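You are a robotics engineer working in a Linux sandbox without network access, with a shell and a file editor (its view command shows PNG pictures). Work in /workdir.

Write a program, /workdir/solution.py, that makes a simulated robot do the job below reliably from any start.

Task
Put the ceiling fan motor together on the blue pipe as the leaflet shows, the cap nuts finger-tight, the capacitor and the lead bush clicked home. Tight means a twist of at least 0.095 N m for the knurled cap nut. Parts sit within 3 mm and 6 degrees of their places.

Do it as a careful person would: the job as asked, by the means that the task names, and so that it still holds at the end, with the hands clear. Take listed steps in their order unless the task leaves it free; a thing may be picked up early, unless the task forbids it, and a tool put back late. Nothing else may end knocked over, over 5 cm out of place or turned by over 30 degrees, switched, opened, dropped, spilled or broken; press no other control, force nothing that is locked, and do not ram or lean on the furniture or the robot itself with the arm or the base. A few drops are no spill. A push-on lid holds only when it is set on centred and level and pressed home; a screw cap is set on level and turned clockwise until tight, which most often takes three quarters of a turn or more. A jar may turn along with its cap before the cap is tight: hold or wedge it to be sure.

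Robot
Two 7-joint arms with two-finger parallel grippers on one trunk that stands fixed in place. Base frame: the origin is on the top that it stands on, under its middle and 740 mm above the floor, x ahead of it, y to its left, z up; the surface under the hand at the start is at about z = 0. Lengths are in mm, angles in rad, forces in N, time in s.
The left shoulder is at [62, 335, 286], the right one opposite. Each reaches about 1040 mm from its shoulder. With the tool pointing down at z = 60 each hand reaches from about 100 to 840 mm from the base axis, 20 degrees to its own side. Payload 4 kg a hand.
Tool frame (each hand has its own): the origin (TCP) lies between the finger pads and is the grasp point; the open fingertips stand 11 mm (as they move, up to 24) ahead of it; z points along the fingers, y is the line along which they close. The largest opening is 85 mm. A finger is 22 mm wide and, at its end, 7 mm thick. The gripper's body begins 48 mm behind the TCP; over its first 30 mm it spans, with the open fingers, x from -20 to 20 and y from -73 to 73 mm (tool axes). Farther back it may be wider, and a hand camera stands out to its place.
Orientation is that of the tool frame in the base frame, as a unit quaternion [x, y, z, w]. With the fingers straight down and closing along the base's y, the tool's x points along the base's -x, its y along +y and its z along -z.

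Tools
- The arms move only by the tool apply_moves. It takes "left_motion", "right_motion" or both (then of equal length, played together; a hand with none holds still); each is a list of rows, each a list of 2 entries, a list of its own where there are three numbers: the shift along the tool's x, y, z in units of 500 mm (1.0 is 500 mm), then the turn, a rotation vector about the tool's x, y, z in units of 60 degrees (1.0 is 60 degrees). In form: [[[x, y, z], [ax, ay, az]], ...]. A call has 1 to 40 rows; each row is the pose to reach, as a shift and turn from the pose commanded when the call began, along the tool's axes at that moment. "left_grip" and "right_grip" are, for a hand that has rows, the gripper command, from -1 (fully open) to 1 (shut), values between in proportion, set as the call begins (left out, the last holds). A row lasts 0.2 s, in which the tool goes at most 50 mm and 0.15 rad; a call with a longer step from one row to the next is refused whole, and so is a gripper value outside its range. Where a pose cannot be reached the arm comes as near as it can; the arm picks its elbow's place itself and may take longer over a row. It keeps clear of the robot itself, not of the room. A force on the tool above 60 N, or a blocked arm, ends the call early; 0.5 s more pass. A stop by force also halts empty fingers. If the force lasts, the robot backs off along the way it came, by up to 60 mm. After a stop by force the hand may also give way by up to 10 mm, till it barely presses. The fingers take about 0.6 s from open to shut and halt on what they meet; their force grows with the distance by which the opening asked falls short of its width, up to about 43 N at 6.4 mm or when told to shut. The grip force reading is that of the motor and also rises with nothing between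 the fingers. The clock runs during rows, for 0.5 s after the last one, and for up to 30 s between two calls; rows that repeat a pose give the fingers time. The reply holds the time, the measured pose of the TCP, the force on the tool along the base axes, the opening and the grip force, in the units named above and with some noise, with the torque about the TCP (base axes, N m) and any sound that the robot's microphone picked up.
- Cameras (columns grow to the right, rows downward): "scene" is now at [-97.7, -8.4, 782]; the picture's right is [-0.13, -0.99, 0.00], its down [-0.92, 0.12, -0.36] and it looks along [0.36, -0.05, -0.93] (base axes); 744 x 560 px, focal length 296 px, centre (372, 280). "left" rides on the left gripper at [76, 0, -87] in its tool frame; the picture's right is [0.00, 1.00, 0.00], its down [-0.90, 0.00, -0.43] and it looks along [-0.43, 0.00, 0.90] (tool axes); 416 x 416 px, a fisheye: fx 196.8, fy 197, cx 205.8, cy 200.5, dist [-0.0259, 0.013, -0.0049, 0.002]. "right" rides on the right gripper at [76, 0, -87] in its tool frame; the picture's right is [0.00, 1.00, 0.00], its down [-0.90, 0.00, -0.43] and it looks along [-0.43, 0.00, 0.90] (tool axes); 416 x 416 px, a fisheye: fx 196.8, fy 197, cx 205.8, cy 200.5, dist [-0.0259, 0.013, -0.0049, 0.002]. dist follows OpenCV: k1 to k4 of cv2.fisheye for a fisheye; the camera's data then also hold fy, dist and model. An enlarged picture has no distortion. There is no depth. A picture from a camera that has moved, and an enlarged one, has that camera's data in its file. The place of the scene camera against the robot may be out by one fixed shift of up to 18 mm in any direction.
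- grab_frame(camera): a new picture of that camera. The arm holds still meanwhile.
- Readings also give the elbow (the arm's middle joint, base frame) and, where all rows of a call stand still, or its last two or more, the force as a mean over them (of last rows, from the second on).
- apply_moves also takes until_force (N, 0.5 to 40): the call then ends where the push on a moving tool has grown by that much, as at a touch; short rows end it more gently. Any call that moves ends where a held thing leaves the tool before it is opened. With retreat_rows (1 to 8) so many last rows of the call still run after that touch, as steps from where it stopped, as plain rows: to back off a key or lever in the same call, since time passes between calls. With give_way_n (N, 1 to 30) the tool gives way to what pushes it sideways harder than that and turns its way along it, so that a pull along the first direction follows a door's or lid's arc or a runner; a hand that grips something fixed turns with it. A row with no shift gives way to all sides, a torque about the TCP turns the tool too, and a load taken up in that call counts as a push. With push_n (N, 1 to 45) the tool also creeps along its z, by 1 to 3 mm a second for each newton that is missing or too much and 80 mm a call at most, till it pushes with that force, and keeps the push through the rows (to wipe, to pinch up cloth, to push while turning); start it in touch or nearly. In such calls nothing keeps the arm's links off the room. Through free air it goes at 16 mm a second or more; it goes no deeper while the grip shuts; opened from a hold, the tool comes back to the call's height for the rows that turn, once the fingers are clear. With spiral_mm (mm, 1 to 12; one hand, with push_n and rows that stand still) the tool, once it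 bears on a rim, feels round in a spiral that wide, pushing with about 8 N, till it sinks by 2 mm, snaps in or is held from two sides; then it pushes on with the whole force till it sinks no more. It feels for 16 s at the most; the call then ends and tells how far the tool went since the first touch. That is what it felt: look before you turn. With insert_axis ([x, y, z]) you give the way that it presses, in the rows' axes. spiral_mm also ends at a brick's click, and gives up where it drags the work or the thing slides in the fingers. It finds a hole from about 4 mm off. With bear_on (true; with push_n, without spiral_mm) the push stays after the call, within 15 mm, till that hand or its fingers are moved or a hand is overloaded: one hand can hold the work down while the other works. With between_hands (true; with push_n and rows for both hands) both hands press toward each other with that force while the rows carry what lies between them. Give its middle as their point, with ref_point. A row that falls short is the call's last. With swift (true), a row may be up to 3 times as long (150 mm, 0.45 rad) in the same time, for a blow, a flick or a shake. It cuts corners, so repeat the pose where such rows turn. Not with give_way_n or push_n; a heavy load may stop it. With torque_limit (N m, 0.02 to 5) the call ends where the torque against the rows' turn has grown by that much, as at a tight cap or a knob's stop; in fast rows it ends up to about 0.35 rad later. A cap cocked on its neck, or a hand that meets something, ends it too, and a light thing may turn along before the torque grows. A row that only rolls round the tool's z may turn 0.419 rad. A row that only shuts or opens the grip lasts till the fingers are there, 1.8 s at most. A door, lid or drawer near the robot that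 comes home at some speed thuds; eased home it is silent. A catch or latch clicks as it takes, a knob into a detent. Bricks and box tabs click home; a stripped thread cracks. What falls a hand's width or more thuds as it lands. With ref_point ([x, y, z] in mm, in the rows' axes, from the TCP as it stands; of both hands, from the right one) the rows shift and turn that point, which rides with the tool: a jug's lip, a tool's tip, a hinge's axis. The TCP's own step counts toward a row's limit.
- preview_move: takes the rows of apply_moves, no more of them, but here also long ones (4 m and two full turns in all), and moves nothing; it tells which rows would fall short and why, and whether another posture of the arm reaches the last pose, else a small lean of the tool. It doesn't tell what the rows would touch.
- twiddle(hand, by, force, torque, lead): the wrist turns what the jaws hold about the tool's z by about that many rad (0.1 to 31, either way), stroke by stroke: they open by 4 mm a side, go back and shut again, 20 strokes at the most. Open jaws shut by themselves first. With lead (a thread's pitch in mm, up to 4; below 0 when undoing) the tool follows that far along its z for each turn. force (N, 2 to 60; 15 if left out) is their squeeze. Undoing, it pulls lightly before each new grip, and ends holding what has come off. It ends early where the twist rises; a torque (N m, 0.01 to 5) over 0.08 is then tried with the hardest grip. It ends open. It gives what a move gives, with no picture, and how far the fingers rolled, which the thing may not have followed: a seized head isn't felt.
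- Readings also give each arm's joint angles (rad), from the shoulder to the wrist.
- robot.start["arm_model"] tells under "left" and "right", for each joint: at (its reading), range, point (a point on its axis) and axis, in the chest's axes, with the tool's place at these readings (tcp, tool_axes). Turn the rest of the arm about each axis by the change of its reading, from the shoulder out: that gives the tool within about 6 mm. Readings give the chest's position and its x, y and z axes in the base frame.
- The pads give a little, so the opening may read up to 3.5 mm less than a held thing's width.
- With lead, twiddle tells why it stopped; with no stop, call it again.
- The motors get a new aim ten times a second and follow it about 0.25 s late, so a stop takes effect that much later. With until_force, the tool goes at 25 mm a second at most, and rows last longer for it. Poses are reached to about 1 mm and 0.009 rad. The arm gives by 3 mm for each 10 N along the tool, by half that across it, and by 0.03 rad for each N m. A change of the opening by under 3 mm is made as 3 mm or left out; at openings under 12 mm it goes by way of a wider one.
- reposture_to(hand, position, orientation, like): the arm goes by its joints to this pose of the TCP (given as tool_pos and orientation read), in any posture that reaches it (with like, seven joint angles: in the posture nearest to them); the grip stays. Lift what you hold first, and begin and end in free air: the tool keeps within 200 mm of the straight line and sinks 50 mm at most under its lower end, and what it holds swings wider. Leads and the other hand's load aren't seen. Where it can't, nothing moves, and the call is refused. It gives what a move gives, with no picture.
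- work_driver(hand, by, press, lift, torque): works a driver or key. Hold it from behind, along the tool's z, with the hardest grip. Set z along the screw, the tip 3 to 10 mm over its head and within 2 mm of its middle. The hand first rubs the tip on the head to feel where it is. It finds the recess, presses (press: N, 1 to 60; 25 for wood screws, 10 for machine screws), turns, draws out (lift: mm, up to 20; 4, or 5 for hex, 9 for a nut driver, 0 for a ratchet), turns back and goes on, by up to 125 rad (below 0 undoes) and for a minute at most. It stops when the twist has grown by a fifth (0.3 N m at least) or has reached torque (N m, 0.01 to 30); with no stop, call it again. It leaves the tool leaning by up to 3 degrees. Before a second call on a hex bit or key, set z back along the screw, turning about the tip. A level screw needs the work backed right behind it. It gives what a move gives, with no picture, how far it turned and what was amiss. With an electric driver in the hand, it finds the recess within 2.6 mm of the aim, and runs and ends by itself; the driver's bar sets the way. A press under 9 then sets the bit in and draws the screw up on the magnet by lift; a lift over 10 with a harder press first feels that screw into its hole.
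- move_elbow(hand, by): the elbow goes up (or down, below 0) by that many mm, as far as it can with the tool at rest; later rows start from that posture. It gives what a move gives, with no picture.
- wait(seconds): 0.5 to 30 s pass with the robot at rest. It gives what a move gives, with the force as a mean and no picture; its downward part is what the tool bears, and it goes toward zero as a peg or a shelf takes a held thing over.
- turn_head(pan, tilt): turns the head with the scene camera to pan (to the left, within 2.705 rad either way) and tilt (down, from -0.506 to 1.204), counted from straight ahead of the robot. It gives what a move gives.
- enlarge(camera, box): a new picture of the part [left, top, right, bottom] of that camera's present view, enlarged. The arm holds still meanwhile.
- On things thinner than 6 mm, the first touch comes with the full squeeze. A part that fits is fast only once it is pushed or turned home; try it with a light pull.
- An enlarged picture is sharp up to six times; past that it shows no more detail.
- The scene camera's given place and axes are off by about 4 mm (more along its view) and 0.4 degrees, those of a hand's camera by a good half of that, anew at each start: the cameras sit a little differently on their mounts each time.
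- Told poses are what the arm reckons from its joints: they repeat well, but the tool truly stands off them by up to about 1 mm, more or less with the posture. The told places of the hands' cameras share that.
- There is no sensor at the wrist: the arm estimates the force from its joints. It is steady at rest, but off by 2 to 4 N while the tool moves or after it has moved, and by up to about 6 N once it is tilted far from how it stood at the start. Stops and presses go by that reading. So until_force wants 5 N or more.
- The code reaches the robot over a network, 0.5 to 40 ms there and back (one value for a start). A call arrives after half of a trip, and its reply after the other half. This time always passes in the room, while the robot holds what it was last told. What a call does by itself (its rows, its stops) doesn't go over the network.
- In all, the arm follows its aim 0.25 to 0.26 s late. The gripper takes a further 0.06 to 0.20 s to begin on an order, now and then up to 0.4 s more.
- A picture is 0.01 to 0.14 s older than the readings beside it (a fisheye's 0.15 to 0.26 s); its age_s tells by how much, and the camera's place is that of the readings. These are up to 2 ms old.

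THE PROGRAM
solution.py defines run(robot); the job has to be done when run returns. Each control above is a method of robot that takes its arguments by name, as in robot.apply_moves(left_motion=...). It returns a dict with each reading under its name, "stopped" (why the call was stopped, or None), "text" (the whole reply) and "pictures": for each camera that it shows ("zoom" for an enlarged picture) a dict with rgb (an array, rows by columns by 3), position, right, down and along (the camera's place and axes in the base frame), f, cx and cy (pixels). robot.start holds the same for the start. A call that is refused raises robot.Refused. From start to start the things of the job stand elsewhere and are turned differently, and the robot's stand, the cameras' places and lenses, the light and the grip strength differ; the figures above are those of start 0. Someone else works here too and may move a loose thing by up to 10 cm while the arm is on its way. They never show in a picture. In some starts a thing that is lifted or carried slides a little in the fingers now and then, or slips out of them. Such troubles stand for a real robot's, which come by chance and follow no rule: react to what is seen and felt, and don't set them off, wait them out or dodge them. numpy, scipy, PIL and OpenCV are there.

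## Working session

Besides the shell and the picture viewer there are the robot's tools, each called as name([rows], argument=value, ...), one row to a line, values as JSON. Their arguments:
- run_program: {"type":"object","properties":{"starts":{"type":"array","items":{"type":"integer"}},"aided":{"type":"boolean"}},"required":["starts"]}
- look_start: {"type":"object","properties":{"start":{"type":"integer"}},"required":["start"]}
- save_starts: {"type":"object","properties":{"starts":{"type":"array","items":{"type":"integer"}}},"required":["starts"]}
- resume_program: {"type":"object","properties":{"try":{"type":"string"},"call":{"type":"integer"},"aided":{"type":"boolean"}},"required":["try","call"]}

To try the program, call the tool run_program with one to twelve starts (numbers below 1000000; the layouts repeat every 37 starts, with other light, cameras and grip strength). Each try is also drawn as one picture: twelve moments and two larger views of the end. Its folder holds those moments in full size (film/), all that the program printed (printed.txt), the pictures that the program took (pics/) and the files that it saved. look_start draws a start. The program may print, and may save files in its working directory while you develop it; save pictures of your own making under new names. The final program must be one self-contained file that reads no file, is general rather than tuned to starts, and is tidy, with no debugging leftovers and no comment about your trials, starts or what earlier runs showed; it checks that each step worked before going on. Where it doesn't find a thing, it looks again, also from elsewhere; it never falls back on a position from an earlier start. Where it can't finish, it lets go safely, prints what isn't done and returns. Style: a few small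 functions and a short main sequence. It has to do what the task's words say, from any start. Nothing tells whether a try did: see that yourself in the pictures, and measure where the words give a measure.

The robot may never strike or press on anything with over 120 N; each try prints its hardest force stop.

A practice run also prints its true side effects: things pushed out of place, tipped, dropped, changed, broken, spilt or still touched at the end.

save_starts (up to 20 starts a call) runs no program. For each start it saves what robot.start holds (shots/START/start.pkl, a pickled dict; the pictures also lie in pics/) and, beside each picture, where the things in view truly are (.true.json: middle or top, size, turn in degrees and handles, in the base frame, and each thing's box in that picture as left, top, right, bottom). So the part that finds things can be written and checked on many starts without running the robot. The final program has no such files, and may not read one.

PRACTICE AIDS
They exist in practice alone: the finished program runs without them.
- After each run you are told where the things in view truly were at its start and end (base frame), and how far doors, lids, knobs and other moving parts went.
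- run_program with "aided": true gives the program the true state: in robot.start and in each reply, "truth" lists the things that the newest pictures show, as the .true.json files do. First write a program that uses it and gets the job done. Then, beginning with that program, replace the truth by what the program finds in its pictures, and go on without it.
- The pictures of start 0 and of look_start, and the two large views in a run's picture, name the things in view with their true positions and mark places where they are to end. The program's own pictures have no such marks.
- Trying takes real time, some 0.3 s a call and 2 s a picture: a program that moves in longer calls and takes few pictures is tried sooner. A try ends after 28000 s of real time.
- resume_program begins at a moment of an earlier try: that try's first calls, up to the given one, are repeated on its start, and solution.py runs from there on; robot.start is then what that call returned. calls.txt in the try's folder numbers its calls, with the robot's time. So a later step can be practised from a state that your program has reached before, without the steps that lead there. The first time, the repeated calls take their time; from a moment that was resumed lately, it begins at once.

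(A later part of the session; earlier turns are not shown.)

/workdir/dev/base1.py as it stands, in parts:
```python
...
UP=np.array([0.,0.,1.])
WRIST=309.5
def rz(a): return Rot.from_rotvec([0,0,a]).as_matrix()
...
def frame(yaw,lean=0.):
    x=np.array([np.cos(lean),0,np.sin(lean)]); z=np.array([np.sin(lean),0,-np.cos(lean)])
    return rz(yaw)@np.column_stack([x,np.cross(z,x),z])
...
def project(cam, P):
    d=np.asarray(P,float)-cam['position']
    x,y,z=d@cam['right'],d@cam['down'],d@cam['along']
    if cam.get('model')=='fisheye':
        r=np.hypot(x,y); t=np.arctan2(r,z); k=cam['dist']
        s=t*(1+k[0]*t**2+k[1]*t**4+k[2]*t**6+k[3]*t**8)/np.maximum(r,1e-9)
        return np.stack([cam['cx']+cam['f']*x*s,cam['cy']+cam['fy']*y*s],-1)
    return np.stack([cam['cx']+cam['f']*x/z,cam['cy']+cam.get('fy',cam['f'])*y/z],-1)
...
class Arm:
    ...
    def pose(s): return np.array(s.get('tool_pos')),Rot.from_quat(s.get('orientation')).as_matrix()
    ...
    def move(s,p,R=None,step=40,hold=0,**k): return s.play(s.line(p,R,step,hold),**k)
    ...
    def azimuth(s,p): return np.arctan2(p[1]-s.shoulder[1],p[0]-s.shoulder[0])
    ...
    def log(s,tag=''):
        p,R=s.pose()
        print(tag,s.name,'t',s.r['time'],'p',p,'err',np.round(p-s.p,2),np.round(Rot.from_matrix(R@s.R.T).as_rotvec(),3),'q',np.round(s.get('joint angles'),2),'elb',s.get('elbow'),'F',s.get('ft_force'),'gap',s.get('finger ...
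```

```bash
cd /workdir; ls runs; ls runs/006*; cat runs/006*/printed.txt
```

```text
002_start0
003_start0
004_start0
005_start12
006_start16
006_start2
runs/006_start16:
calls.txt
data.pkl
film
film.png
pics
printed.txt
solution.py

runs/006_start2:
calls.txt
data.pkl
film
film.png
pics
printed.txt
solution.py
start left t 0.0 p [425.6 174.1 378.1] err [0. 0. 0.] [0. 0. 0.] q [-0.14  0.27 -0.74  1.39  0.18  1.55  2.56] elb [166.1, 351.8, 691.9] F [0.0, 0.0, 0.0] gap 85.0 
park left t 3.8 p [240.3 340.2 330. ] err [0.3 0.2 0. ] [-0.003 -0.005 -0.001] q [-0.62 -0.34 -0.34  2.03 -0.12  1.44  1.52] elb [-59.9, 251.1, 680.9] F [-0.3, 1.4, -0.1] gap 85.0 
start right t 0.0 p [ 424.9 -175.4  339.8] err [0. 0. 0.] [0. 0. 0.] q [-0.2   0.3  -0.81  1.5   0.21  1.44  2.53] elb [173.9, -360.0, 690.0] F [0.0, 0.0, 0.0] gap 85.0 
park right t 7.5 p [ 240.7 -339.8  329.7] err [ 0.7  0.2 -0.3] [ 0.002  0.001 -0.003] q [-0.7  -0.35 -0.4   2.02 -0.13  1.44  1.54] elb [-54.1, -241.0, 680.9] F [1.2, 0.7, 0.7] gap 85.0 
time 18.992981910705566
cal left t 12.6 p [544.6 -35.  214.5] err [-0.4  0.  -0.5] [0.    0.    0.004] q [ 0.35  0.9  -0.77  0.96  0.58  1.47  2.04] elb [369.0, 225.1, 551.9] F [0.8, 3.2, 0.2] gap 85.0 
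cal left t 15.9 p [545.1 -35.  215. ] err [0.1 0.  0. ] [ 0.003 -0.005 -0.003] q [ 0.47  0.83 -0.43  0.96  0.32  1.41  0.61] elb [337.0, 195.9, 573.0] F [1.0, 2.7, 0.4] gap 85.0 
cal left t 19.3 p [545.1 -34.9 215.2] err [0.1 0.1 0.2] [-0.002  0.002 -0.002] q [ 0.6   0.79 -0.11  0.96  0.08  1.39 -0.82] elb [311.1, 166.9, 581.8] F [1.2, 1.9, 1.5] gap 85.0 
cal left t 22.6 p [545.2 -34.6 215. ] err [0.2 0.4 0. ] [-0.001 -0.002  0.002] q [ 0.75  0.79  0.25  0.98 -0.18  1.39 -2.25] elb [283.0, 129.8, 582.3] F [1.1, 1.5, 0.9] gap 85.0 
cal left t 25.9 p [495.6 -42.1 154.8] err [ 0.11 -0.13 -0.2 ] [-0.002 -0.     0.002] q [ 0.65  0.75 -0.11  1.25  0.09  1.14 -0.9 ] elb [293.1, 161.1, 593.0] F [0.9, 2.0, 0.8] gap 85.0 
cal left t 27.8 p [548.8 -58.2 166.4] err [-44.14  12.88  -8.6 ] [-0.023 -0.257  0.306] q [ 0.66  1.25 -0.16  0.18  0.15  1.99 -0.38] elb [379.1, 89.9, 417.9] F [0.6, 2.1, 0.9] gap 85.0 
park left t 34.2 p [ 62.5 223.1 207.4] err [-177.5 -116.9 -122.6] [-0.023 -0.255  0.311] q [ 1.38 -0.35 -0.51  2.47  0.08  1.07 -1.01] elb [36.9, 475.2, 679.9] F [1.0, 3.0, -0.8] gap 85.0 
cal right t 37.8 p [545.  -34.9 214.6] err [ 0.   0.1 -0.4] [-0.    -0.004  0.001] q [ 0.18  0.82 -0.81  1.15  0.57  1.39  1.99] elb [358.9, -282.9, 577.9] F [0.0, -0.6, 0.9] gap 85.0 
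cal right t 41.1 p [545.3 -34.4 214.7] err [ 0.3  0.6 -0.3] [-0.001  0.002  0.001] q [ 0.33  0.73 -0.44  1.15  0.29  1.32  0.59] elb [325.1, -245.1, 600.9] F [-0.3, 0.4, -0.1] gap 85.0 
cal right t 44.4 p [545.2 -34.8 214.8] err [ 0.2  0.2 -0.2] [ 0.004 -0.    -0.   ] q [ 0.5   0.69 -0.08  1.17  0.05  1.28 -0.82] elb [295.9, -206.9, 612.0] F [-0.5, -0.7, 0.1] gap 85.0 
cal right t 47.7 p [545.1 -34.5 214.7] err [ 0.1  0.5 -0.3] [ 0.001 -0.002  0.001] q [ 0.7   0.69  0.3   1.18 -0.2   1.3  -2.22] elb [270.1, -162.0, 610.1] F [-1.3, 0.6, 0.8] gap 85.0 
cal right t 51.0 p [496.9 -23.4 155.2] err [ 0.48 -0.21  0.2 ] [-0.002  0.     0.002] q [ 0.56  0.67 -0.09  1.41  0.06  1.07 -0.89] elb [283.2, -196.1, 616.2] F [-0.1, 0.2, 0.7] gap 85.0 
cal right t 53.1 p [567.2  -8.6 169.4] err [-29.06  -4.78  -5.6 ] [-0.008 -0.163 -0.187] q [ 0.56  1.25 -0.01  0.2   0.01  2.06 -0.22] elb [401.0, -122.1, 418.9] F [-1.5, 0.2, 0.4] gap 85.0 
park right t 58.7 p [ 282.5 -224.5  241.6] err [0. 0. 0.] [0. 0. 0.] q [ 0.75 -0.16  0.15  2.24  0.17  0.95  0.09] elb [14.9, -378.9, 701.0] F [-0.7, -0.6, -0.4] gap 85.0 stopped in row 10 (right hand): the arm was blocked (upper arm on something outside); the commanded pose is now the measured one
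time 85.36833715438843
start left t 0.0 p [450.4 436.9 330.8] err [0. 0. 0.] [0. 0. 0.] q [ 0.45  0.3   0.98  1.54 -0.25  1.43 -2.6 ] elb [181.0, 280.9, 686.0] F [0.0, 0.0, 0.0] gap 85.1 
park left t 7.0 p [239.6 340.  329.7] err [-0.4  0.  -0.3] [ 0.001  0.002 -0.001] q [ 1.04 -0.48  0.61  2.05  0.27  1.5   0.69] elb [-31.0, 497.9, 661.2] F [2.2, 0.6, 1.0] gap 85.1 
start right t 0.0 p [375.5  11.5 351.7] err [0. 0. 0.] [0. 0. 0.] q [ 0.86  0.37  0.06  1.26 -0.02  1.52  2.34] elb [161.8, -218.9, 679.0] F [0.0, 0.0, 0.0] gap 85.1 
park right t 10.7 p [ 240.4 -340.1  330. ] err [ 0.4 -0.1  0. ] [0.001 0.003 0.003] q [ 0.44 -0.35  0.31  2.04  0.1   1.44  1.05] elb [-65.0, -395.0, 682.0] F [1.9, 2.7, 0.2] gap 85.1 
time 23.792505025863647
cal left t 15.8 p [384.6 144.6 214.7] err [-0.4 -0.4 -0.3] [ 0.001 -0.004 -0.005] q [ 2.72 -0.54  1.84  1.9   0.57  1.14  1.78] elb [257.1, 403.1, 651.2] F [1.7, 0.5, 0.7] gap 85.1 
cal left t 19.1 p [384.8 144.9 214.9] err [-0.2 -0.1 -0.1] [ 0.001  0.002 -0.   ] q [ 2.84 -0.4   2.12  1.9   0.39  1.06  0.42] elb [215.8, 363.0, 675.0] F [1.4, 0.4, -0.1] gap 85.1 
cal left t 22.5 p [384.6 144.5 215.4] err [-0.4 -0.5  0.4] [-0.002  0.002 -0.001] q [ 2.85 -0.39  2.14  1.9   0.38  1.06 -1.14] elb [213.1, 360.1, 677.1] F [0.8, 0.2, 0.6] gap 85.1 
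cal left t 25.8 p [385.  144.9 214.7] err [-0.  -0.1 -0.3] [-0.001 -0.002 -0.001] q [ 2.91 -0.36  2.24  1.9   0.32  1.04 -2.65] elb [203.1, 347.2, 681.7] F [2.2, -0.4, 1.1] gap 85.1 
cal left t 29.1 p [336.1 131.8 155. ] err [-0.68  0.02  0.  ] [-0.     0.002 -0.001] q [ 2.83 -0.59  1.88  2.1   0.7   0.97 -1.6 ] elb [281.0, 387.1, 638.8] F [1.1, 1.3, 0.7] gap 85.1 
cal left t 31.2 p [427.7 117.6 173.1] err [-9.44  2.28 -1.9 ] [ 0.004 -0.052  0.057] q [ 3.06 -1.2   1.65  1.35  0.88  1.91 -0.86] elb [449.8, 349.0, 443.0] F [3.2, 0.7, -1.4] gap 85.1 
park left t 35.4 p [210.2 329.9 318.3] err [-29.8 -10.1 -11.7] [ 0.003 -0.06   0.054] q [ 1.75 -0.82  0.51  2.15  0.44  1.72 -0.17] elb [122.1, 630.1, 573.9] F [1.7, 0.4, 0.3] gap 85.1 
cal right t 39.8 p [385.2 144.7 214.9] err [ 0.2 -0.3 -0.1] [ 0.002  0.002 -0.001] q [ 0.95  0.7  -0.03  1.13  0.02  1.3   2.35] elb [222.0, -112.0, 607.0] F [1.4, 0.1, -1.1] gap 85.1 
cal right t 43.1 p [385.4 145.2 214.6] err [ 0.4  0.2 -0.4] [ 0.001  0.004 -0.001] q [ 1.12  0.71  0.32  1.14 -0.22  1.32  0.93] elb [185.1, -83.0, 603.0] F [1.7, 2.5, -0.8] gap 85.1 
cal right t 46.4 p [384.7 145.1 214.8] err [-0.3  0.1 -0.2] [0.002 0.    0.005] q [ 1.3   0.76  0.69  1.15 -0.46  1.38 -0.48] elb [146.2, -49.9, 588.2] F [-0.6, 3.2, -0.3] gap 85.1 
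cal right t 49.8 p [385.5 145.1 214.5] err [ 0.5  0.1 -0.5] [ 0.    -0.003  0.001] q [ 1.43  0.86  1.03  1.16 -0.71  1.48 -1.9 ] elb [115.0, -13.2, 557.2] F [-0.4, 1.6, -1.3] gap 85.1 
cal right t 53.1 p [336.  135.8 154.8] err [ 0.14  0.03 -0.2 ] [-0.004 -0.     0.   ] q [ 1.4   0.75  0.68  1.4  -0.48  1.17 -0.48] elb [114.2, -46.0, 592.1] F [1.5, 1.5, -1.1] gap 85.1 
cal right t 55.7 p [392.4 175.3 168.6] err [-26.48 -19.22  -6.4 ] [ 0.068 -0.166 -0.2  ] q [ 0.99  1.25 -0.02  0.19  0.02  2.05 -0.24] elb [285.1, -0.1, 418.8] F [0.4, 1.5, -0.8] gap 85.1 
park right t 60.9 p [ 167.2 -289.7  242. ] err [-72.8  50.3 -88. ] [ 0.071 -0.168 -0.248] q [ 0.72 -0.63  0.09  2.46  0.13  1.14  0.26] elb [-122.0, -497.8, 625.8] F [0.2, -0.2, -1.7] gap 85.1 
time 88.02083826065063
```

```bash
cd /workdir; cat > /tmp/a.py <<'E'
import sys; sys.path.insert(0,'dev')
from base1 import *
import pickle
from PIL import Image
def ortho(cam,z=0,res=4):
    xs=np.arange(1000,-300,-res); ys=np.arange(900,-900,-res)
    P=np.stack([*np.meshgrid(xs,ys,indexing='ij'),np.full((len(xs),len(ys)),z)],-1)
    uv=project(cam,P).astype(np.float32)-0.5
    return cv2.remap(cam['rgb'],uv[...,0],uv[...,1],cv2.INTER_LINEAR)
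for s in range(20):
    d=pickle.load(open(f'shots/{s}/start.pkl','rb'))
    o=ortho(d['pictures']['scene']).astype(float)
    m=((o[...,1]>o[...,0]*1.15)&(o[...,1]>o[...,2]*1.05)).astype(np.uint8)
    m=cv2.morphologyEx(m,cv2.MORPH_OPEN,np.ones((5,5)))
    n,l,st,c=cv2.connectedComponentsWithStats(m); k=1+np.argmax(st[1:,4]); x,y,w,h,_=st[k]
    print(s,'table x',1000-4*(y+h),1000-4*y,'y',900-4*(x+w),900-4*x)
out=[]
for s in (2,16):
    pics,T=pickle.load(open(f'runs/006_start{s}/data.pkl','rb'))
    o=ortho(pics['scene'],res=2)
    for t in pics['tiles']:
        q=ortho(t,res=2); m=cv2.erode((q.sum(-1)>0).astype(np.uint8),np.ones((3,3)))>0; o[m]=q[m]
    out.append(o); print([t['f'] for t in pics['tiles']])
Image.fromarray(np.hstack(out)).save('/tmp/m0.png')
E
python3 /tmp/a.py
```

```text
0 table x -88 744 y -632 596
1 table x -52 776 y -516 704
2 table x -52 792 y -480 760
3 table x -40 784 y -628 596
4 table x 172 796 y -576 24
5 table x -92 744 y -480 756
6 table x -92 740 y -660 560
7 table x -44 788 y -528 700
8 table x -96 744 y -548 676
9 table x -40 792 y -524 708
10 table x -44 792 y -532 696
11 table x -52 788 y -628 604
12 table x -48 796 y -540 696
13 table x -160 668 y -528 692
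14 table x 588 664 y -312 -224
15 table x -104 732 y -588 640
16 table x 388 848 y 588 900
17 table x -108 732 y -480 760
18 table x -40 800 y -536 696
19 table x -56 780 y -636 588
[1167.4, 1166.7, 1165.9, 1529.4, 1587.2, 1530.3]
[1167.2, 1166.4, 1166.4, 1529.8, 1588.6, 1531.7]
```

View /tmp/m0.png

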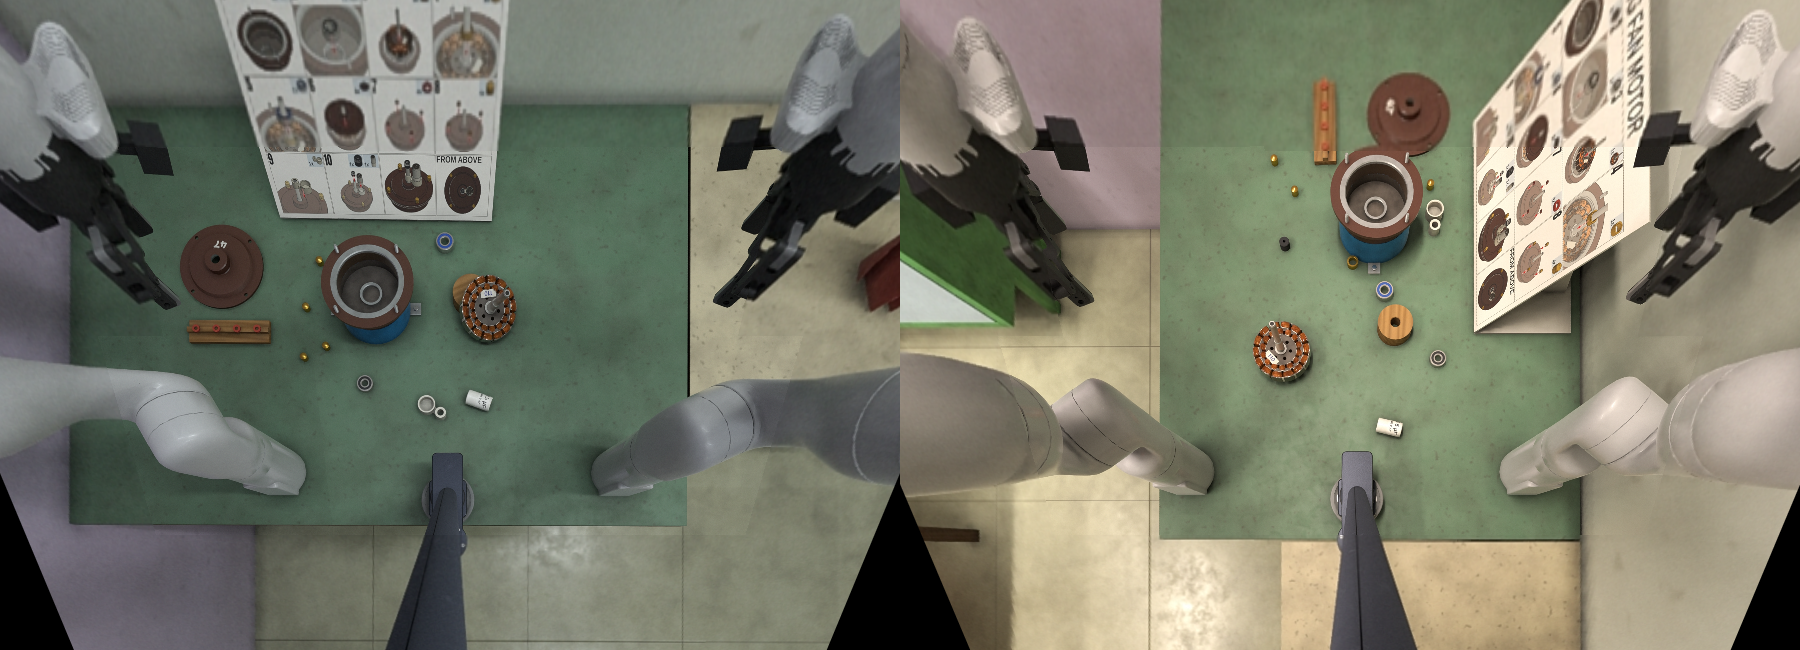

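```bash
cd /workdir; cat > dev/vis1.py <<'E'
import numpy as np, cv2
from scipy.spatial.transform import Rotation as Rot
from scipy.ndimage import gaussian_filter1d
from base1 import project, UP, rz
def sample(cam,uv):
    uv=(uv-0.5).astype(np.float32)
    return cv2.remap(cam['rgb'].astype(np.float32),uv[...,0],uv[...,1],cv2.INTER_LINEAR,borderValue=(np.nan,)*3)
def plan(cam,c,half,res):
    g=np.arange(-half,half+res/2,res)
    P=np.asarray(c,float)+np.stack([*np.meshgrid(g,g,indexing='ij'),np.zeros((len(g),len(g)))],-1)
    return sample(cam,project(cam,P))
def circle(c,r,axis=UP,n=90):
    u=np.cross(axis,[0.13,0.99,0.05]); u/=np.linalg.norm(u); v=np.cross(axis,u)
    a=np.arange(n)*2*np.pi/n; d=np.cos(a)[:,None]*u+np.sin(a)[:,None]*v
    return c+r*d,np.cross(d,axis)*0+d,np.cross(axis,d)
def corrected(cam,e):
    A=np.array([cam['right'],cam['down'],cam['along']]); B=Rot.from_rotvec(e[3:]).as_matrix()@A
    return dict(cam,position=cam['position']+A.T@e[:3],right=B[0],down=B[1],along=B[2])
def find_edges(cam,P,D,T,reach,pol=None):
    uv=project(cam,P); t=project(cam,P+T*0.1)-uv; n=np.stack([t[:,1],-t[:,0]],1); n/=np.linalg.norm(n,axis=1,keepdims=True)
    o=((project(cam,P+D*0.1)-uv)*n).sum(1); n*=np.sign(o)[:,None]
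    s=np.arange(-reach-3,reach+3.1,0.5)
    tt=np.stack([-n[:,1],n[:,0]],1)
    prof=np.mean([sample(cam,uv[:,None]+n[:,None]*s[None,:,None]+k*tt[:,None]) for k in(-1,0,1)],0)
    g=gaussian_filter1d(prof,2,axis=1,order=1,mode='nearest')
    sc=np.linalg.norm(g,axis=2) if pol is None else -(g@np.array(pol,float))
    sc=np.nan_to_num(sc); i=6+np.argmax(sc[:,6:-6],1); k=np.arange(len(i))
    a,b,c=sc[k,i-1],sc[k,i],sc[k,i+1]
    ok=(b>=a)&(b>=c)&(b>0.7)
    off=s[i]+0.5*np.clip(0.5*(a-c)/np.minimum(a-2*b+c,-1e-6),-1,1)
    return uv+n*off[:,None],n,ok*1.0
def fit(model,x0,prior,reaches):
    x=np.array(x0,float); x0=x.copy(); prior=np.array(prior,float)
    for reach in reaches:
        E=[find_edges(cam,P,D,T,reach,pol) for cam,P,D,T,pol in model(x)]
        def res(x): return np.concatenate([((project(m[0],m[1])-e)*n).sum(1) for m,(e,n,ok) in zip(model(x),E)])
        ok=np.concatenate([e[2] for e in E]); r=res(x)
        J=np.stack([(res(x+np.eye(len(x))[i]*prior[i]*1e-3)-r)/1e-3 for i in range(len(x))],1)
        d=np.zeros(len(x))
        for s in np.geomspace(max(reach/2,0.5),0.4,6):
            w=ok/(1+((r+J@d)/s)**2)**2/0.5**2
            d=np.linalg.solve(J.T@(w[:,None]*J)+np.eye(len(x)),-J.T@(w*r)-(x-x0)/prior)
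        x+=d*prior
    r=res(x); good=(ok>0)&(abs(r)<1)
    i=np.cumsum([0]+[len(e[2]) for e in E])
    return x,[(good[a:b].mean(),np.sqrt(np.mean(r[a:b][good[a:b]]**2)) if good[a:b].any() else 0) for a,b in zip(i,i[1:])]
E
cat > /tmp/a.py <<'E'
import sys; sys.path.insert(0,'dev')
from vis1 import *
import pickle
from PIL import Image
np.set_printoptions(precision=3,suppress=True,linewidth=170)
for s,H in ((2,(385,145)),(16,(545,-35))):
  pics,T=pickle.load(open(f'runs/006_start{s}/data.pkl','rb'))
  for h in('left','right'):
    V=pics[h][:5]
    # x: cam err 6, hx, hy, z flange, r ring, z ring, r seat, z seat
    def model(x):
        out=[]
        for v in V:
            c=corrected(v,x[:6])
            out+=[(c,*circle(np.array([x[6],x[7],x[8]]),83),(1,-1,0)),(c,*circle(np.array([x[6],x[7],x[10]]),x[9]),(0,.5,.5)),(c,*circle(np.array([x[6],x[7],x[12]]),x[11]),(.3,.3,.3))]
        return out
    x,q=fit(model,[0]*6+[*H,84,66,84,20.5,52],[2,2,2,.005,.005,.005,2,2,3,3,3,2,5],[10,8,5,3,2,2])
    print(s,h,x,np.mean(q,0))
v=corrected(V[4],x[:6])
Image.fromarray(np.nan_to_num(plan(v,[x[6],x[7],x[8]],90,0.2)).astype(np.uint8)).save('/tmp/m0.png')
E
python3 /tmp/a.py
```

```text
2 left [  0.878  -0.034   1.057   0.002  -0.004   0.008 386.675 145.634  86.51   66.06   86.536  21.062  53.568] [0.99  0.168]
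2 right [ -1.544  -0.324   3.681  -0.002  -0.001   0.    385.749 144.909  85.963  66.173  86.149  21.253  53.017] [0.968 0.22 ]
16 left [  0.592  -0.502  -2.657  -0.001  -0.001   0.003 545.001 -35.22   83.38   65.99   83.683  21.051  50.657] [0.989 0.141]
16 right [  1.504  -1.64   -1.263  -0.001   0.005  -0.003 544.688 -34.8    82.999  65.99   83.403  21.083  50.345] [0.993 0.156]
```

View /tmp/m0.png

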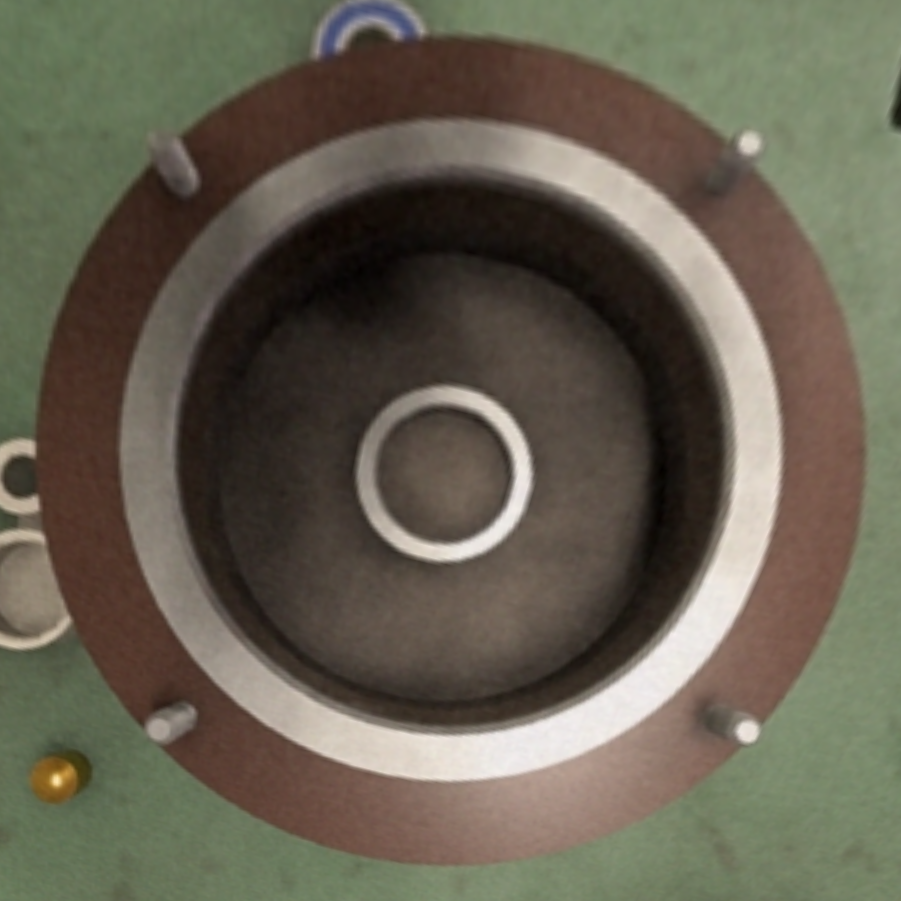

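```bash
cd /workdir; cat > /tmp/a.py <<'E'
import sys; sys.path.insert(0,'dev')
from vis1 import *
import pickle
np.set_printoptions(precision=2,suppress=True,linewidth=170)
for s,H in ((2,(385,145)),(16,(545,-35))):
  pics,T=pickle.load(open(f'runs/006_start{s}/data.pkl','rb'))
  for h in('left','right'):
    V=pics[h][:5]
    def model(x,studs=False):
        out=[]
        for v in V:
            c=corrected(v,x[:6]); C=np.array([x[6],x[7],0])
            out+=[(c,*circle(C+[0,0,85],83),(1,-1,0)),(c,*circle(C+[0,0,85],66),(0,.5,.5)),(c,*circle(C+[0,0,52],21.05),(.3,.3,.3))]
            if studs:
              for k in range(4):
                out.append((c,*circle(C+rz(x[8]+k*np.pi/2)@[x[9],0,x[10]],x[11],n=16),(.3,.3,.3)))
        return out
    x,q=fit(model,[0]*6+[*H],[2,2,2,.005,.005,.005,2,2],[10,8,5,3,2,2])
    x,q=fit(lambda x:model(x,True),[*x,np.pi/4,75.5,98,2.5],[2,2,2,.005,.005,.005,2,2,.02,1,2,.5],[4,3,3,2,2])
    print(s,h,x[:3],x[3:6]*1e3,x[6:8],np.degrees(x[8]),x[9:],np.mean(q,0))
E
python3 /tmp/a.py
cat > dev/base2.py <<'E'
def ry(a): return Rot.from_rotvec([0,a,0]).as_matrix()
UPPER,FORE=420.8,314.4
def posture(arm,p,R):
    w=p-WRIST*R[:,2]-arm.shoulder; d=np.linalg.norm(w)
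    if not 250<d<730: return None
    az=np.arctan2(w[1],w[0])
    q2=np.arccos(w[2]/d)-np.arccos((UPPER**2+d*d-FORE**2)/(2*UPPER*d))
    q4=np.arccos((d*d-UPPER**2-FORE**2)/(2*UPPER*FORE))
    M=(rz(az)@ry(q2+q4)).T@R@rz(np.pi)
    s=1 if M[0,2]>=0 else -1
    q5=np.arctan2(s*M[1,2],s*M[0,2]); q6=s*np.arccos(np.clip(M[2,2],-1,1)); q7=np.arctan2(s*M[2,1],-s*M[2,0])
    return np.array([az,q2,0,q4,q5,q6,q7])
def jump(arm,p,R,**k):
    p=np.array(p,float)
    q=posture(arm,p,R)*([-1,1,1,1,1,1,1] if arm.name=='left' else [1,1,-1,1,-1,1,-1])
    arm.r=arm.robot.reposture_to(hand=arm.name,position=list(p),orientation=list(Rot.from_matrix(R).as_quat()),like=list(q))
    arm.p,arm.R=p,R
    return q
E
cat dev/base1.py dev/base2.py - > solution.py <<'E'

def run(robot):
    L,R=Arm(robot,'left'),Arm(robot,'right')
    for a,sg in((L,1),(R,-1)):
        q=jump(a,[250,330*sg,330],frame(-sg*1.2)); print(np.round(q,2)); a.log('park')
    print(a.r['text'])
    a=R
    for p,tw in(([335,-5,215],0),([335,-5,215],2.5),([335,-5,215],-2.5),([120,-60,215],-1),([600,-400,215],1),([400,-400,120],1)):
        q=jump(a,p,frame(a.azimuth(p)+tw)); a.log('jump')
    a.move(a.p,hold=2,gap=20); a.log('hold')
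    for d in ([.3,0,0],[.3,0,0],[-.3,0,0],[-.3,0,0],[0,.3,0],[0,-.6,0],[0,0,-30],[0,0,-30]):
        a.move(a.p+d,hold=1); a.log(str(d))
    T=a.p.copy()
    for i in range(3):
        p,Rm=a.pose(); a.move(a.p+T-p,hold=1); print(a.pose()[0]-T)
    for gap in (0,14,22,35,44,60,85):
        a.move([400,-400,35],gap=gap,hold=4)
        r=a.move([400,-400,5],step=2,until_force=6); a.log(f'touch {gap}')
        a.move(a.p,hold=2); a.log('  after')
    print(r['text'])
    a.move([400,-400,120])
E
```

```text
2 left [ 0.95 -0.69  2.51] [ 1.8  -4.05  8.87] [386.67 145.63] 45.62166530634463 [75.61 99.41  2.  ] [0.89 0.27]
2 right [-1.48 -0.61  4.99] [-2.51 -1.4   0.56] [385.73 144.88] 45.15168394015873 [75.51 99.36  2.05] [0.87 0.31]
16 left [ 0.62  0.12 -4.  ] [-1.37 -0.51  3.01] [544.99 -35.21] 45.136617880253056 [75.5  99.54  1.97] [0.86 0.21]
16 right [ 1.56 -0.93 -2.88] [-0.97  5.56 -2.75] [544.68 -34.81] 44.82421611293861 [75.54 99.48  1.98] [0.91 0.23]
```

run_program(starts=[0])

```text
start 0: the program ran to its end; ended at 99 s after 42 calls; force stops 0; side effects: none; picture: runs/007_start0/film.png
truly, at the start (base frame, mm): black-sealed bearing middle [115.0, -56.0, 5.0], turned -91.0 degrees; rewound fan stator middle [302.0, -177.0, 62.0], turned -136.0 degrees; brass spacer middle [323.0, -408.0, 5.0], turned 39.0 degrees; blue-sealed bearing middle [323.0, -303.0, 6.0], turned 82.0 degrees; brown top cover middle [396.0, 238.0, 12.0], turned -87.0 degrees; red fibre washer middle [189.0, 195.0, 17.0], turned -111.0 degrees; red fibre washer middle [175.0, 157.0, 17.0], turned -111.0 degrees; red fibre washer middle [161.0, 120.0, 17.0], turned -111.0 degrees; red fibre washer middle [146.0, 83.0, 17.0], turned -111.0 degrees; capacitor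 clip middle [221.0, -53.0, 8.0], turned 3.0 degrees; knurled cap nut middle [148.0, 417.0, 8.0], turned -70.0 degrees; knurled cap nut middle [207.0, 24.0, 8.0], turned 130.0 degrees; knurled cap nut middle [210.0, -107.0, 8.0], turned 166.0 degrees; white running capacitor middle [439.0, -162.0, 14.0], turned 95.0 degrees; black lead bush middle [445.0, -212.0, 7.0], turned -7.0 degrees; motor leaflet middle [581.0, -81.0, 133.0], turned -89.0 degrees
truly, at the end (base frame, mm): black-sealed bearing middle [115.0, -56.0, 5.0], turned -91.0 degrees; rewound fan stator middle [302.0, -177.0, 62.0], turned -136.0 degrees; brass spacer middle [323.0, -408.0, 5.0], turned 39.0 degrees; blue-sealed bearing middle [323.0, -303.0, 6.0], turned 82.0 degrees; brown top cover middle [396.0, 238.0, 12.0], turned -87.0 degrees; red fibre washer middle [189.0, 195.0, 17.0], turned -111.0 degrees; red fibre washer middle [175.0, 157.0, 17.0], turned -111.0 degrees; red fibre washer middle [161.0, 120.0, 17.0], turned -111.0 degrees; red fibre washer middle [146.0, 83.0, 17.0], turned -111.0 degrees; capacitor clip middle [221.0, -53.0, 8.0], turned 3.0 degrees; knurled cap nut middle [148.0, 417.0, 8.0], turned -70.0 degrees; knurled cap nut middle [207.0, 24.0, 8.0], turned 130.0 degrees; knurled cap nut middle [210.0, -107.0, 8.0], turned 166.0 degrees; white running capacitor middle [439.0, -162.0, 14.0], turned 95.0 degrees; black lead bush middle [445.0, -212.0, 7.0], turned -7.0 degrees; stator rest middle [370.0, -202.0, 13.0], turned -85.0 degrees
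 400.5 -400.2   22.1] err [0. 0. 0.] [0. 0. 0.] q [-0.22  0.62 -0.01  2.19  0.02  0.33  0.98] elb [297.2, -386.9, 629.0] F [0.8, -0.5, 2.1] gap 44.0 stopped in row 10 (right hand): the force on the tool changed by as much as was asked; the commanded pose now lies on the row's line, as far along as the tool got
  after right t 86.4 p [ 400.5 -400.2   22.1] err [0. 0. 0.] [0. 0. 0.] q [-0.22  0.62 -0.01  2.19  0.02  0.33  0.98] elb [297.2, -386.9, 629.0] F [0.7, -0.5, 1.7] gap 44.0 
touch 60 right t 90.6 p [ 399.1 -400.    19.2] err [0. 0. 0.] [0. 0. 0.] q [-0.22  0.63 -0.01  2.19  0.02  0.32  0.98] elb [300.0, -388.0, 627.1] F [0.2, 0.8, 1.6] gap 60.0 stopped in row 11 (right hand): the force on the tool changed by as much as was asked; the commanded pose now lies on the row's line, as far along as the tool got
  after right t 91.7 p [ 399.3 -400.    19.2] err [0.2 0.  0. ] [ 0.001 -0.002 -0.   ] q [-0.22  0.63 -0.01  2.19  0.02  0.32  0.98] elb [300.0, -388.0, 627.1] F [0.2, 0.8, 1.4] gap 60.0 
touch 85 right t 96.8 p [ 400.5 -400.    10.8] err [0. 0. 0.] [0. 0. 0.] q [-0.22  0.65 -0.01  2.19  0.03  0.3   0.98] elb [307.2, -390.1, 621.0] F [0.1, 0.4, 0.9] gap 85.2 stopped in row 16 (right hand): the force on the tool changed by as much as was asked; the commanded pose now lies on the row's line, as far along as the tool got
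  after right t 98.0 p [ 400.5 -400.    10.8] err [0. 0. 0.] [0. 0. 0.] q [-0.22  0.65 -0.01  2.19  0.03  0.3   0.98] elb [307.2, -390.1, 621.0] F [-0.1, 0.6, 0.8] gap 85.2 
time: 96.8
left_tool_pos: [250.0, 330.1, 330.3]
left_orientation: [0.824, -0.566, 0.0, 0.001]
left_ft_force: [-0.2, -0.1, 0.0]
left_ft_torque: [-0.04, 0.1, -0.26]
left_finger_gap: 85.2
left_gripper_force: 0.1
left_joint angles: [-0.005, -0.29, 0.003, 2.018, -0.002, 1.414, 1.215]
left_elbow: [-61.0, 334.9, 689.1]
right_tool_pos: [400.5, -400.0, 10.8]
right_orientation: [0.922, 0.387, 0.0, 0.0]
right_ft_force: [0.1, 0.4, 0.9]
right_ft_torque: [-0.16, -0.11, 0.24]
right_finger_gap: 85.2
right_gripper_force: 0.3
right_joint angles: [-0.216, 0.649, -0.014, 2.192, 0.026, 0.3, 0.976]
right_elbow: [307.2, -390.1, 621.0]
right joints allow a turn about the tool's z of: [5.236, -3.316]
chest position: [-0.0, -0.1, 285.9]
chest axes: [[1.0, 0.0, 0.0], [0.0, 1.0, 0.0], [0.0, 0.0, 1.0]]
head pan, tilt: [-0.134, 1.201]
stopped in row 16 (right hand): the force on the tool changed by as much as was asked; the commanded pose now lies on the row's line, as far along as the tool got
```

```bash
cd /workdir; grep -v '^left_\|^right_\|^chest\|^head' runs/007*/printed.txt | sed 's/elb \[[^]]*\]//'
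```

```text
[-0.   -0.29  0.    2.02  0.    1.41  1.2 ]
park left t 4.5 p [249.9 330.2 330.2] err [-0.1  0.2  0.2] [-0.003 -0.001 -0.003] q [-0.01 -0.29  0.    2.02 -0.    1.41  1.21]  F [-0.1, -0.2, 0.0] gap 85.2 
[ 0.   -0.29 -0.    2.02 -0.    1.41  1.2 ]
park right t 9.0 p [ 250.2 -329.6  330.4] err [0.2 0.4 0.4] [ 0.001 -0.002  0.001] q [ 0.02 -0.29  0.02  2.02  0.    1.41  1.2 ]  F [0.6, 0.8, 1.1] gap 85.2 
time: 9.0
jump right t 13.1 p [335.3  -5.2 214.7] err [ 0.3 -0.2 -0.3] [0.002 0.001 0.005] q [ 0.84  0.37 -0.04  1.71  0.01  1.06 -0.  ]  F [0.3, -0.9, 2.1] gap 85.2 
jump right t 21.1 p [335.   -5.1 214.5] err [ 0.  -0.1 -0.5] [-0.     0.002 -0.003] q [ 0.88  0.37  0.02  1.71 -0.01  1.06  2.51]  F [0.4, -0.1, -0.1] gap 85.2 
jump right t 36.1 p [335.   -5.  214.2] err [ 0.   0.  -0.8] [-0.003 -0.003  0.004] q [ 0.9   0.37  0.05  1.72 -0.02  1.06 -2.48]  F [0.9, -0.4, 0.3] gap 85.2 
jump right t 41.1 p [119.6 -59.8 215.2] err [-0.4  0.2  0.2] [ 0.002 -0.002 -0.004] q [ 1.28  0.05 -0.08  2.14  0.    0.95 -1.01]  F [0.1, 1.2, 0.2] gap 85.2 
jump right t 47.5 p [ 600.2 -400.1  214.8] err [ 0.2 -0.1 -0.2] [0.    0.    0.003] q [-0.13  0.63  0.    1.27 -0.    1.24  1.  ]  F [-0.1, -0.8, 2.3] gap 85.2 
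jump right t 50.4 p [ 399.7 -399.9  120.5] err [-0.3  0.1  0.5] [-0.001 -0.003  0.006] q [-0.21  0.37 -0.    2.11  0.    0.66  1.01]  F [0.4, -1.6, 0.0] gap 85.2 
hold right t 52.1 p [ 399.7 -399.8  120.4] err [-0.3  0.2  0.4] [ 0.001 -0.002 -0.002] q [-0.21  0.37  0.    2.11 -0.    0.66  1.  ]  F [-0.1, -1.9, 0.0] gap 20.0 
[0.3, 0, 0] right t 53.0 p [ 399.7 -399.9  120.4] err [-0.6  0.1  0.4] [ 0.001 -0.002 -0.002] q [-0.21  0.37  0.    2.11 -0.    0.66  1.  ]  F [-0.1, -1.9, 0.0] gap 20.0 
[0.3, 0, 0] right t 53.9 p [ 400.6 -400.1  120.1] err [ 0.  -0.1  0.1] [ 0.001 -0.002 -0.002] q [-0.21  0.37  0.    2.1  -0.    0.66  1.  ]  F [-0.2, -2.1, 0.0] gap 20.0 
[-0.3, 0, 0] right t 54.8 p [ 400.6 -400.1  120.2] err [ 0.3 -0.1  0.2] [ 0.001 -0.002 -0.002] q [-0.21  0.37  0.    2.1  -0.    0.66  1.  ]  F [-0.3, -2.0, 0.0] gap 20.0 
[-0.3, 0, 0] right t 55.7 p [ 400.  -399.9  120.1] err [0.  0.1 0.1] [ 0.001 -0.002 -0.002] q [-0.21  0.37  0.    2.11 -0.    0.66  1.  ]  F [0.0, -1.4, 0.0] gap 20.0 
[0, 0.3, 0] right t 56.6 p [ 400.  -399.9  120.1] err [ 0.  -0.2  0.1] [ 0.001 -0.002 -0.002] q [-0.21  0.37  0.    2.11 -0.    0.66  1.  ]  F [0.0, -1.5, -0.1] gap 20.0 
[0, -0.6, 0] right t 57.5 p [ 399.9 -399.9  120.1] err [-0.1  0.4  0.1] [ 0.001 -0.002 -0.002] q [-0.21  0.37  0.    2.11 -0.    0.66  1.  ]  F [0.0, -1.4, -0.2] gap 20.0 
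[0, 0, -30] right t 58.4 p [ 399.9 -399.9   90.3] err [-0.1  0.4  0.3] [ 0.001 -0.002 -0.002] q [-0.21  0.44  0.    2.14  0.    0.56  1.  ]  F [0.4, -0.5, 0.9] gap 20.0 
[0, 0, -30] right t 59.3 p [ 400.  -400.    60.2] err [0.  0.3 0.2] [ 0.001 -0.002 -0.002] q [-0.21  0.52 -0.    2.17  0.    0.46  1.  ]  F [0.6, -0.3, 0.6] gap 20.0 
[-0.4 -0.8  0. ]
[-0.2  0.4  0. ]
[0.8 0.4 0. ]
touch 0 right t 65.8 p [ 400.  -400.    24.1] err [0. 0. 0.] [0. 0. 0.] q [-0.21  0.61 -0.    2.19  0.    0.34  1.  ]  F [0.2, 0.5, 0.9] gap 0.0 stopped in row 9 (right hand): the force on the tool changed by as much as was asked; the commanded pose now lies on the row's line, as far along as the tool got
  after right t 66.9 p [ 399.9 -399.9   24.1] err [-0.1  0.1  0. ] [0. 0. 0.] q [-0.21  0.61 -0.    2.19  0.    0.34  1.  ]  F [0.1, 0.6, 0.5] gap 0.0 
touch 14 right t 70.6 p [ 400.5 -400.    24.3] err [0. 0. 0.] [0. 0. 0.] q [-0.21  0.61 -0.    2.19  0.01  0.34  0.99]  F [1.3, 0.3, 2.1] gap 14.0 stopped in row 8 (right hand): the force on the tool changed by as much as was asked; the commanded pose now lies on the row's line, as far along as the tool got
  after right t 71.7 p [ 400.3 -400.    24.3] err [-0.2  0.   0. ] [0. 0. 0.] q [-0.21  0.61 -0.    2.19  0.01  0.34  0.99]  F [1.2, 0.2, 1.7] gap 14.0 
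touch 22 right t 75.5 p [ 399.9 -400.1   24. ] err [0. 0. 0.] [0. 0. 0.] q [-0.21  0.61 -0.01  2.19  0.01  0.34  0.99]  F [0.7, 0.4, 2.7] gap 22.0 stopped in row 8 (right hand): the force on the tool changed by as much as was asked; the commanded pose now lies on the row's line, as far along as the tool got
  after right t 76.5 p [ 399.8 -400.1   24. ] err [-0.1  0.   0. ] [0. 0. 0.] q [-0.21  0.61 -0.01  2.19  0.01  0.34  0.99]  F [0.6, 0.3, 2.4] gap 22.0 
touch 35 right t 80.3 p [ 399.5 -399.8   23.1] err [0. 0. 0.] [0. 0. 0.] q [-0.22  0.61 -0.01  2.19  0.01  0.33  0.99]  F [0.4, 0.1, 0.7] gap 34.8 stopped in row 8 (right hand): the force on the tool changed by as much as was asked; the commanded pose now lies on the row's line, as far along as the tool got
  after right t 81.4 p [ 399.5 -399.8   23.1] err [0. 0. 0.] [0. 0. 0.] q [-0.22  0.61 -0.01  2.19  0.01  0.33  0.99]  F [0.3, 0.1, 0.6] gap 34.8 
touch 44 right t 85.3 p [ 400.5 -400.2   22.1] err [0. 0. 0.] [0. 0. 0.] q [-0.22  0.62 -0.01  2.19  0.02  0.33  0.98]  F [0.8, -0.5, 2.1] gap 44.0 stopped in row 10 (right hand): the force on the tool changed by as much as was asked; the commanded pose now lies on the row's line, as far along as the tool got
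  after right t 86.4 p [ 400.5 -400.2   22.1] err [0. 0. 0.] [0. 0. 0.] q [-0.22  0.62 -0.01  2.19  0.02  0.33  0.98]  F [0.7, -0.5, 1.7] gap 44.0 
touch 60 right t 90.6 p [ 399.1 -400.    19.2] err [0. 0. 0.] [0. 0. 0.] q [-0.22  0.63 -0.01  2.19  0.02  0.32  0.98]  F [0.2, 0.8, 1.6] gap 60.0 stopped in row 11 (right hand): the force on the tool changed by as much as was asked; the commanded pose now lies on the row's line, as far along as the tool got
  after right t 91.7 p [ 399.3 -400.    19.2] err [0.2 0.  0. ] [ 0.001 -0.002 -0.   ] q [-0.22  0.63 -0.01  2.19  0.02  0.32  0.98]  F [0.2, 0.8, 1.4] gap 60.0 
touch 85 right t 96.8 p [ 400.5 -400.    10.8] err [0. 0. 0.] [0. 0. 0.] q [-0.22  0.65 -0.01  2.19  0.03  0.3   0.98]  F [0.1, 0.4, 0.9] gap 85.2 stopped in row 16 (right hand): the force on the tool changed by as much as was asked; the commanded pose now lies on the row's line, as far along as the tool got
  after right t 98.0 p [ 400.5 -400.    10.8] err [0. 0. 0.] [0. 0. 0.] q [-0.22  0.65 -0.01  2.19  0.03  0.3   0.98]  F [-0.1, 0.6, 0.8] gap 85.2 
time: 96.8
right joints allow a turn about the tool's z of: [5.236, -3.316]
stopped in row 16 (right hand): the force on the tool changed by as much as was asked; the commanded pose now lies on the row's line, as far along as the tool got
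```

```bash
cd /workdir; cat > dev/util.py <<'E'
import json, numpy as np
from PIL import Image
def load(path):
    c=json.load(open(path+'.json'))
    for k in('position','right','down','along'): c[k]=np.array(c[k])
    c['rgb']=np.array(Image.open(path+'.png').convert('RGB')); return c
E
cat > /tmp/a.py <<'E'
import sys; sys.path.insert(0,'dev')
from vis1 import *
from util import *
np.set_printoptions(precision=1,suppress=True,linewidth=200)
from scipy.signal import find_peaks
def prof(n,c,R,name,init):
    v=load(f'runs/004_start0/pics/{n:03d}_zoom')
    x,q=fit(lambda x:[(v,*circle(np.array([x[0],x[1],c[2]]),x[2]),init[1])],[c[0],c[1],init[0]],[3,3,.5],[16,10,6,3,2])
    print(name,x,q)
    r=np.arange(0.5,R,0.05); a=np.arange(180)*np.pi/90
    P=np.array([x[0],x[1],c[2]])+r[:,None,None]*np.stack([np.cos(a),np.sin(a),0*a],-1)
    p=np.nanmedian(sample(v,project(v,P)),1); g=np.linalg.norm(np.gradient(gaussian_filter1d(p,1.5,axis=0),axis=0),axis=1)
    for i in find_peaks(g,height=0.5,prominence=0.25)[0]: print('   r=%.2f'%r[i],p[max(i-8,0)],p[min(i+8,len(r)-1)])
prof(34,(323,-303,11),20,'blue',(15,(-1,0,1)))
prof(32,(323,-408,9),13,'spacer',(11,(1,0,-.5)))
prof(25,(221-19,-53,16),13,'collar',(10.5,(.3,.3,.3)))
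prof(25,(221+13,-53,14),19,'cup',(16,(.3,.3,.3)))
prof(46,(189,195,18),9,'washer',(7,(1,-1.5,0)))
prof(28,(445,-212,14),12,'bush',(10,(0,-1,0)))
prof(39,(396,238,24),26,'hub',(8,(-1,0,0)))
prof(39,(396,238,3),86,'cover',(83,(1,-1,0)))
E
python3 /tmp/a.py
```

```text
blue [ 320.5 -302.9   14.6] [(np.float64(1.0), np.float64(0.1021589981256433))]
   r=7.55 [29.1 34.1 24.9] [67.6 62.2 54.8]
   r=8.25 [66.4 61.6 52.6] [100.5  97.1  85.8]
   r=10.25 [101.3  98.5  89.9] [33.  46.2 80.6]
   r=14.65 [32.4 45.8 80.8] [97.9 94.1 85.8]
   r=16.60 [98.6 94.5 83.7] [63.  59.9 50.8]
   r=17.30 [64.2 60.8 51.8] [44.9 52.7 39.8]
spacer [ 319.1 -410.3   10.9] [(np.float64(1.0), np.float64(0.08008030303803843))]
   r=5.75 [38.9 43.9 29.2] [38.6 43.3 23.4]
   r=7.60 [39.1 42.  20.8] [78.8 56.1 15.3]
   r=8.25 [75.1 55.1 19.3] [111.8  85.8  30.5]
   r=10.90 [112.4  86.6  31.8] [54.2 58.1 37.3]
   r=12.75 [54.2 61.1 45.5] [57.1 66.3 50.4]
collar [200.9 -54.   10.5] [(np.float64(1.0), np.float64(0.15059246596521633))]
   r=2.35 [43.6 46.9 38.7] [41.4 44.  35.6]
   r=5.40 [44.7 48.6 39.2] [54.6 52.4 43.6]
   r=6.20 [54.6 52.4 43.6] [146.4 140.6 123.1]
   r=6.75 [126.9 122.1 107.3] [174.2 167.2 149.1]
   r=10.55 [175.7 168.7 151.2] [73.2 77.1 63. ]
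cup [233.6 -52.4  17.1] [(np.float64(1.0), np.float64(0.17567772563149203))]
   r=13.50 [80.7 75.8 65.3] [102.8  97.2  85.9]
   r=14.10 [99.4 93.7 81.8] [118.9 113.6  99.9]
   r=15.10 [120.7 114.8 100.2] [130.2 124.4 110.9]
   r=17.10 [129.8 125.  110.9] [46.6 56.3 42.7]
washer [187.2 193.    7.3] [(np.float64(0.6777777777777778), np.float64(0.33037050993939443))]
   r=2.05 [37.4 24.  11.8] [32.1 16.3  9. ]
   r=3.30 [31.3 13.7  7.6] [67.8 27.  19.2]
   r=7.25 [78.3 31.6 22.9] [54.6 27.8 16.8]
   r=8.30 [53.  30.1 17.8] [50.6 34.8 19.5]
bush [ 442.3 -211.6    9.7] [(np.float64(0.6111111111111112), np.float64(0.1845073401156148))]
   r=1.20 [27.5 30.9 24.9] [26.6 29.7 24.9]
   r=2.95 [24.4 26.6 21.9] [39.  37.6 35.8]
   r=9.00 [36.7 35.2 33.6] [31.1 30.8 28.2]
   r=9.80 [31.1 30.8 28.2] [42.4 48.3 37.9]
   r=11.00 [43.8 50.2 40.2] [51.  59.3 46.7]
   r=11.80 [51.  59.3 46.7] [54.1 62.6 49.1]
hub [393.5 235.7   8.3] [(np.float64(0.9666666666666667), np.float64(0.3435317235918417))]
   r=7.90 [12.2 12.5  8.8] [32.5 30.2 24.6]
   r=22.15 [48.1 32.4 26. ] [38.2 24.4 17.6]
cover [394.9 235.7  83.5] [(np.float64(1.0), np.float64(0.237352401714885))]
   r=7.65 [32.9 30.7 23.5] [49.5 37.8 30.2]
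   r=60.75 [59.2 41.1 34.2] [51.  35.3 27.9]
   r=64.55 [45.2 29.7 22.6] [52.  37.  30.6]
   r=83.50 [57.9 49.5 38.8] [60.5 62.8 49.7]
```

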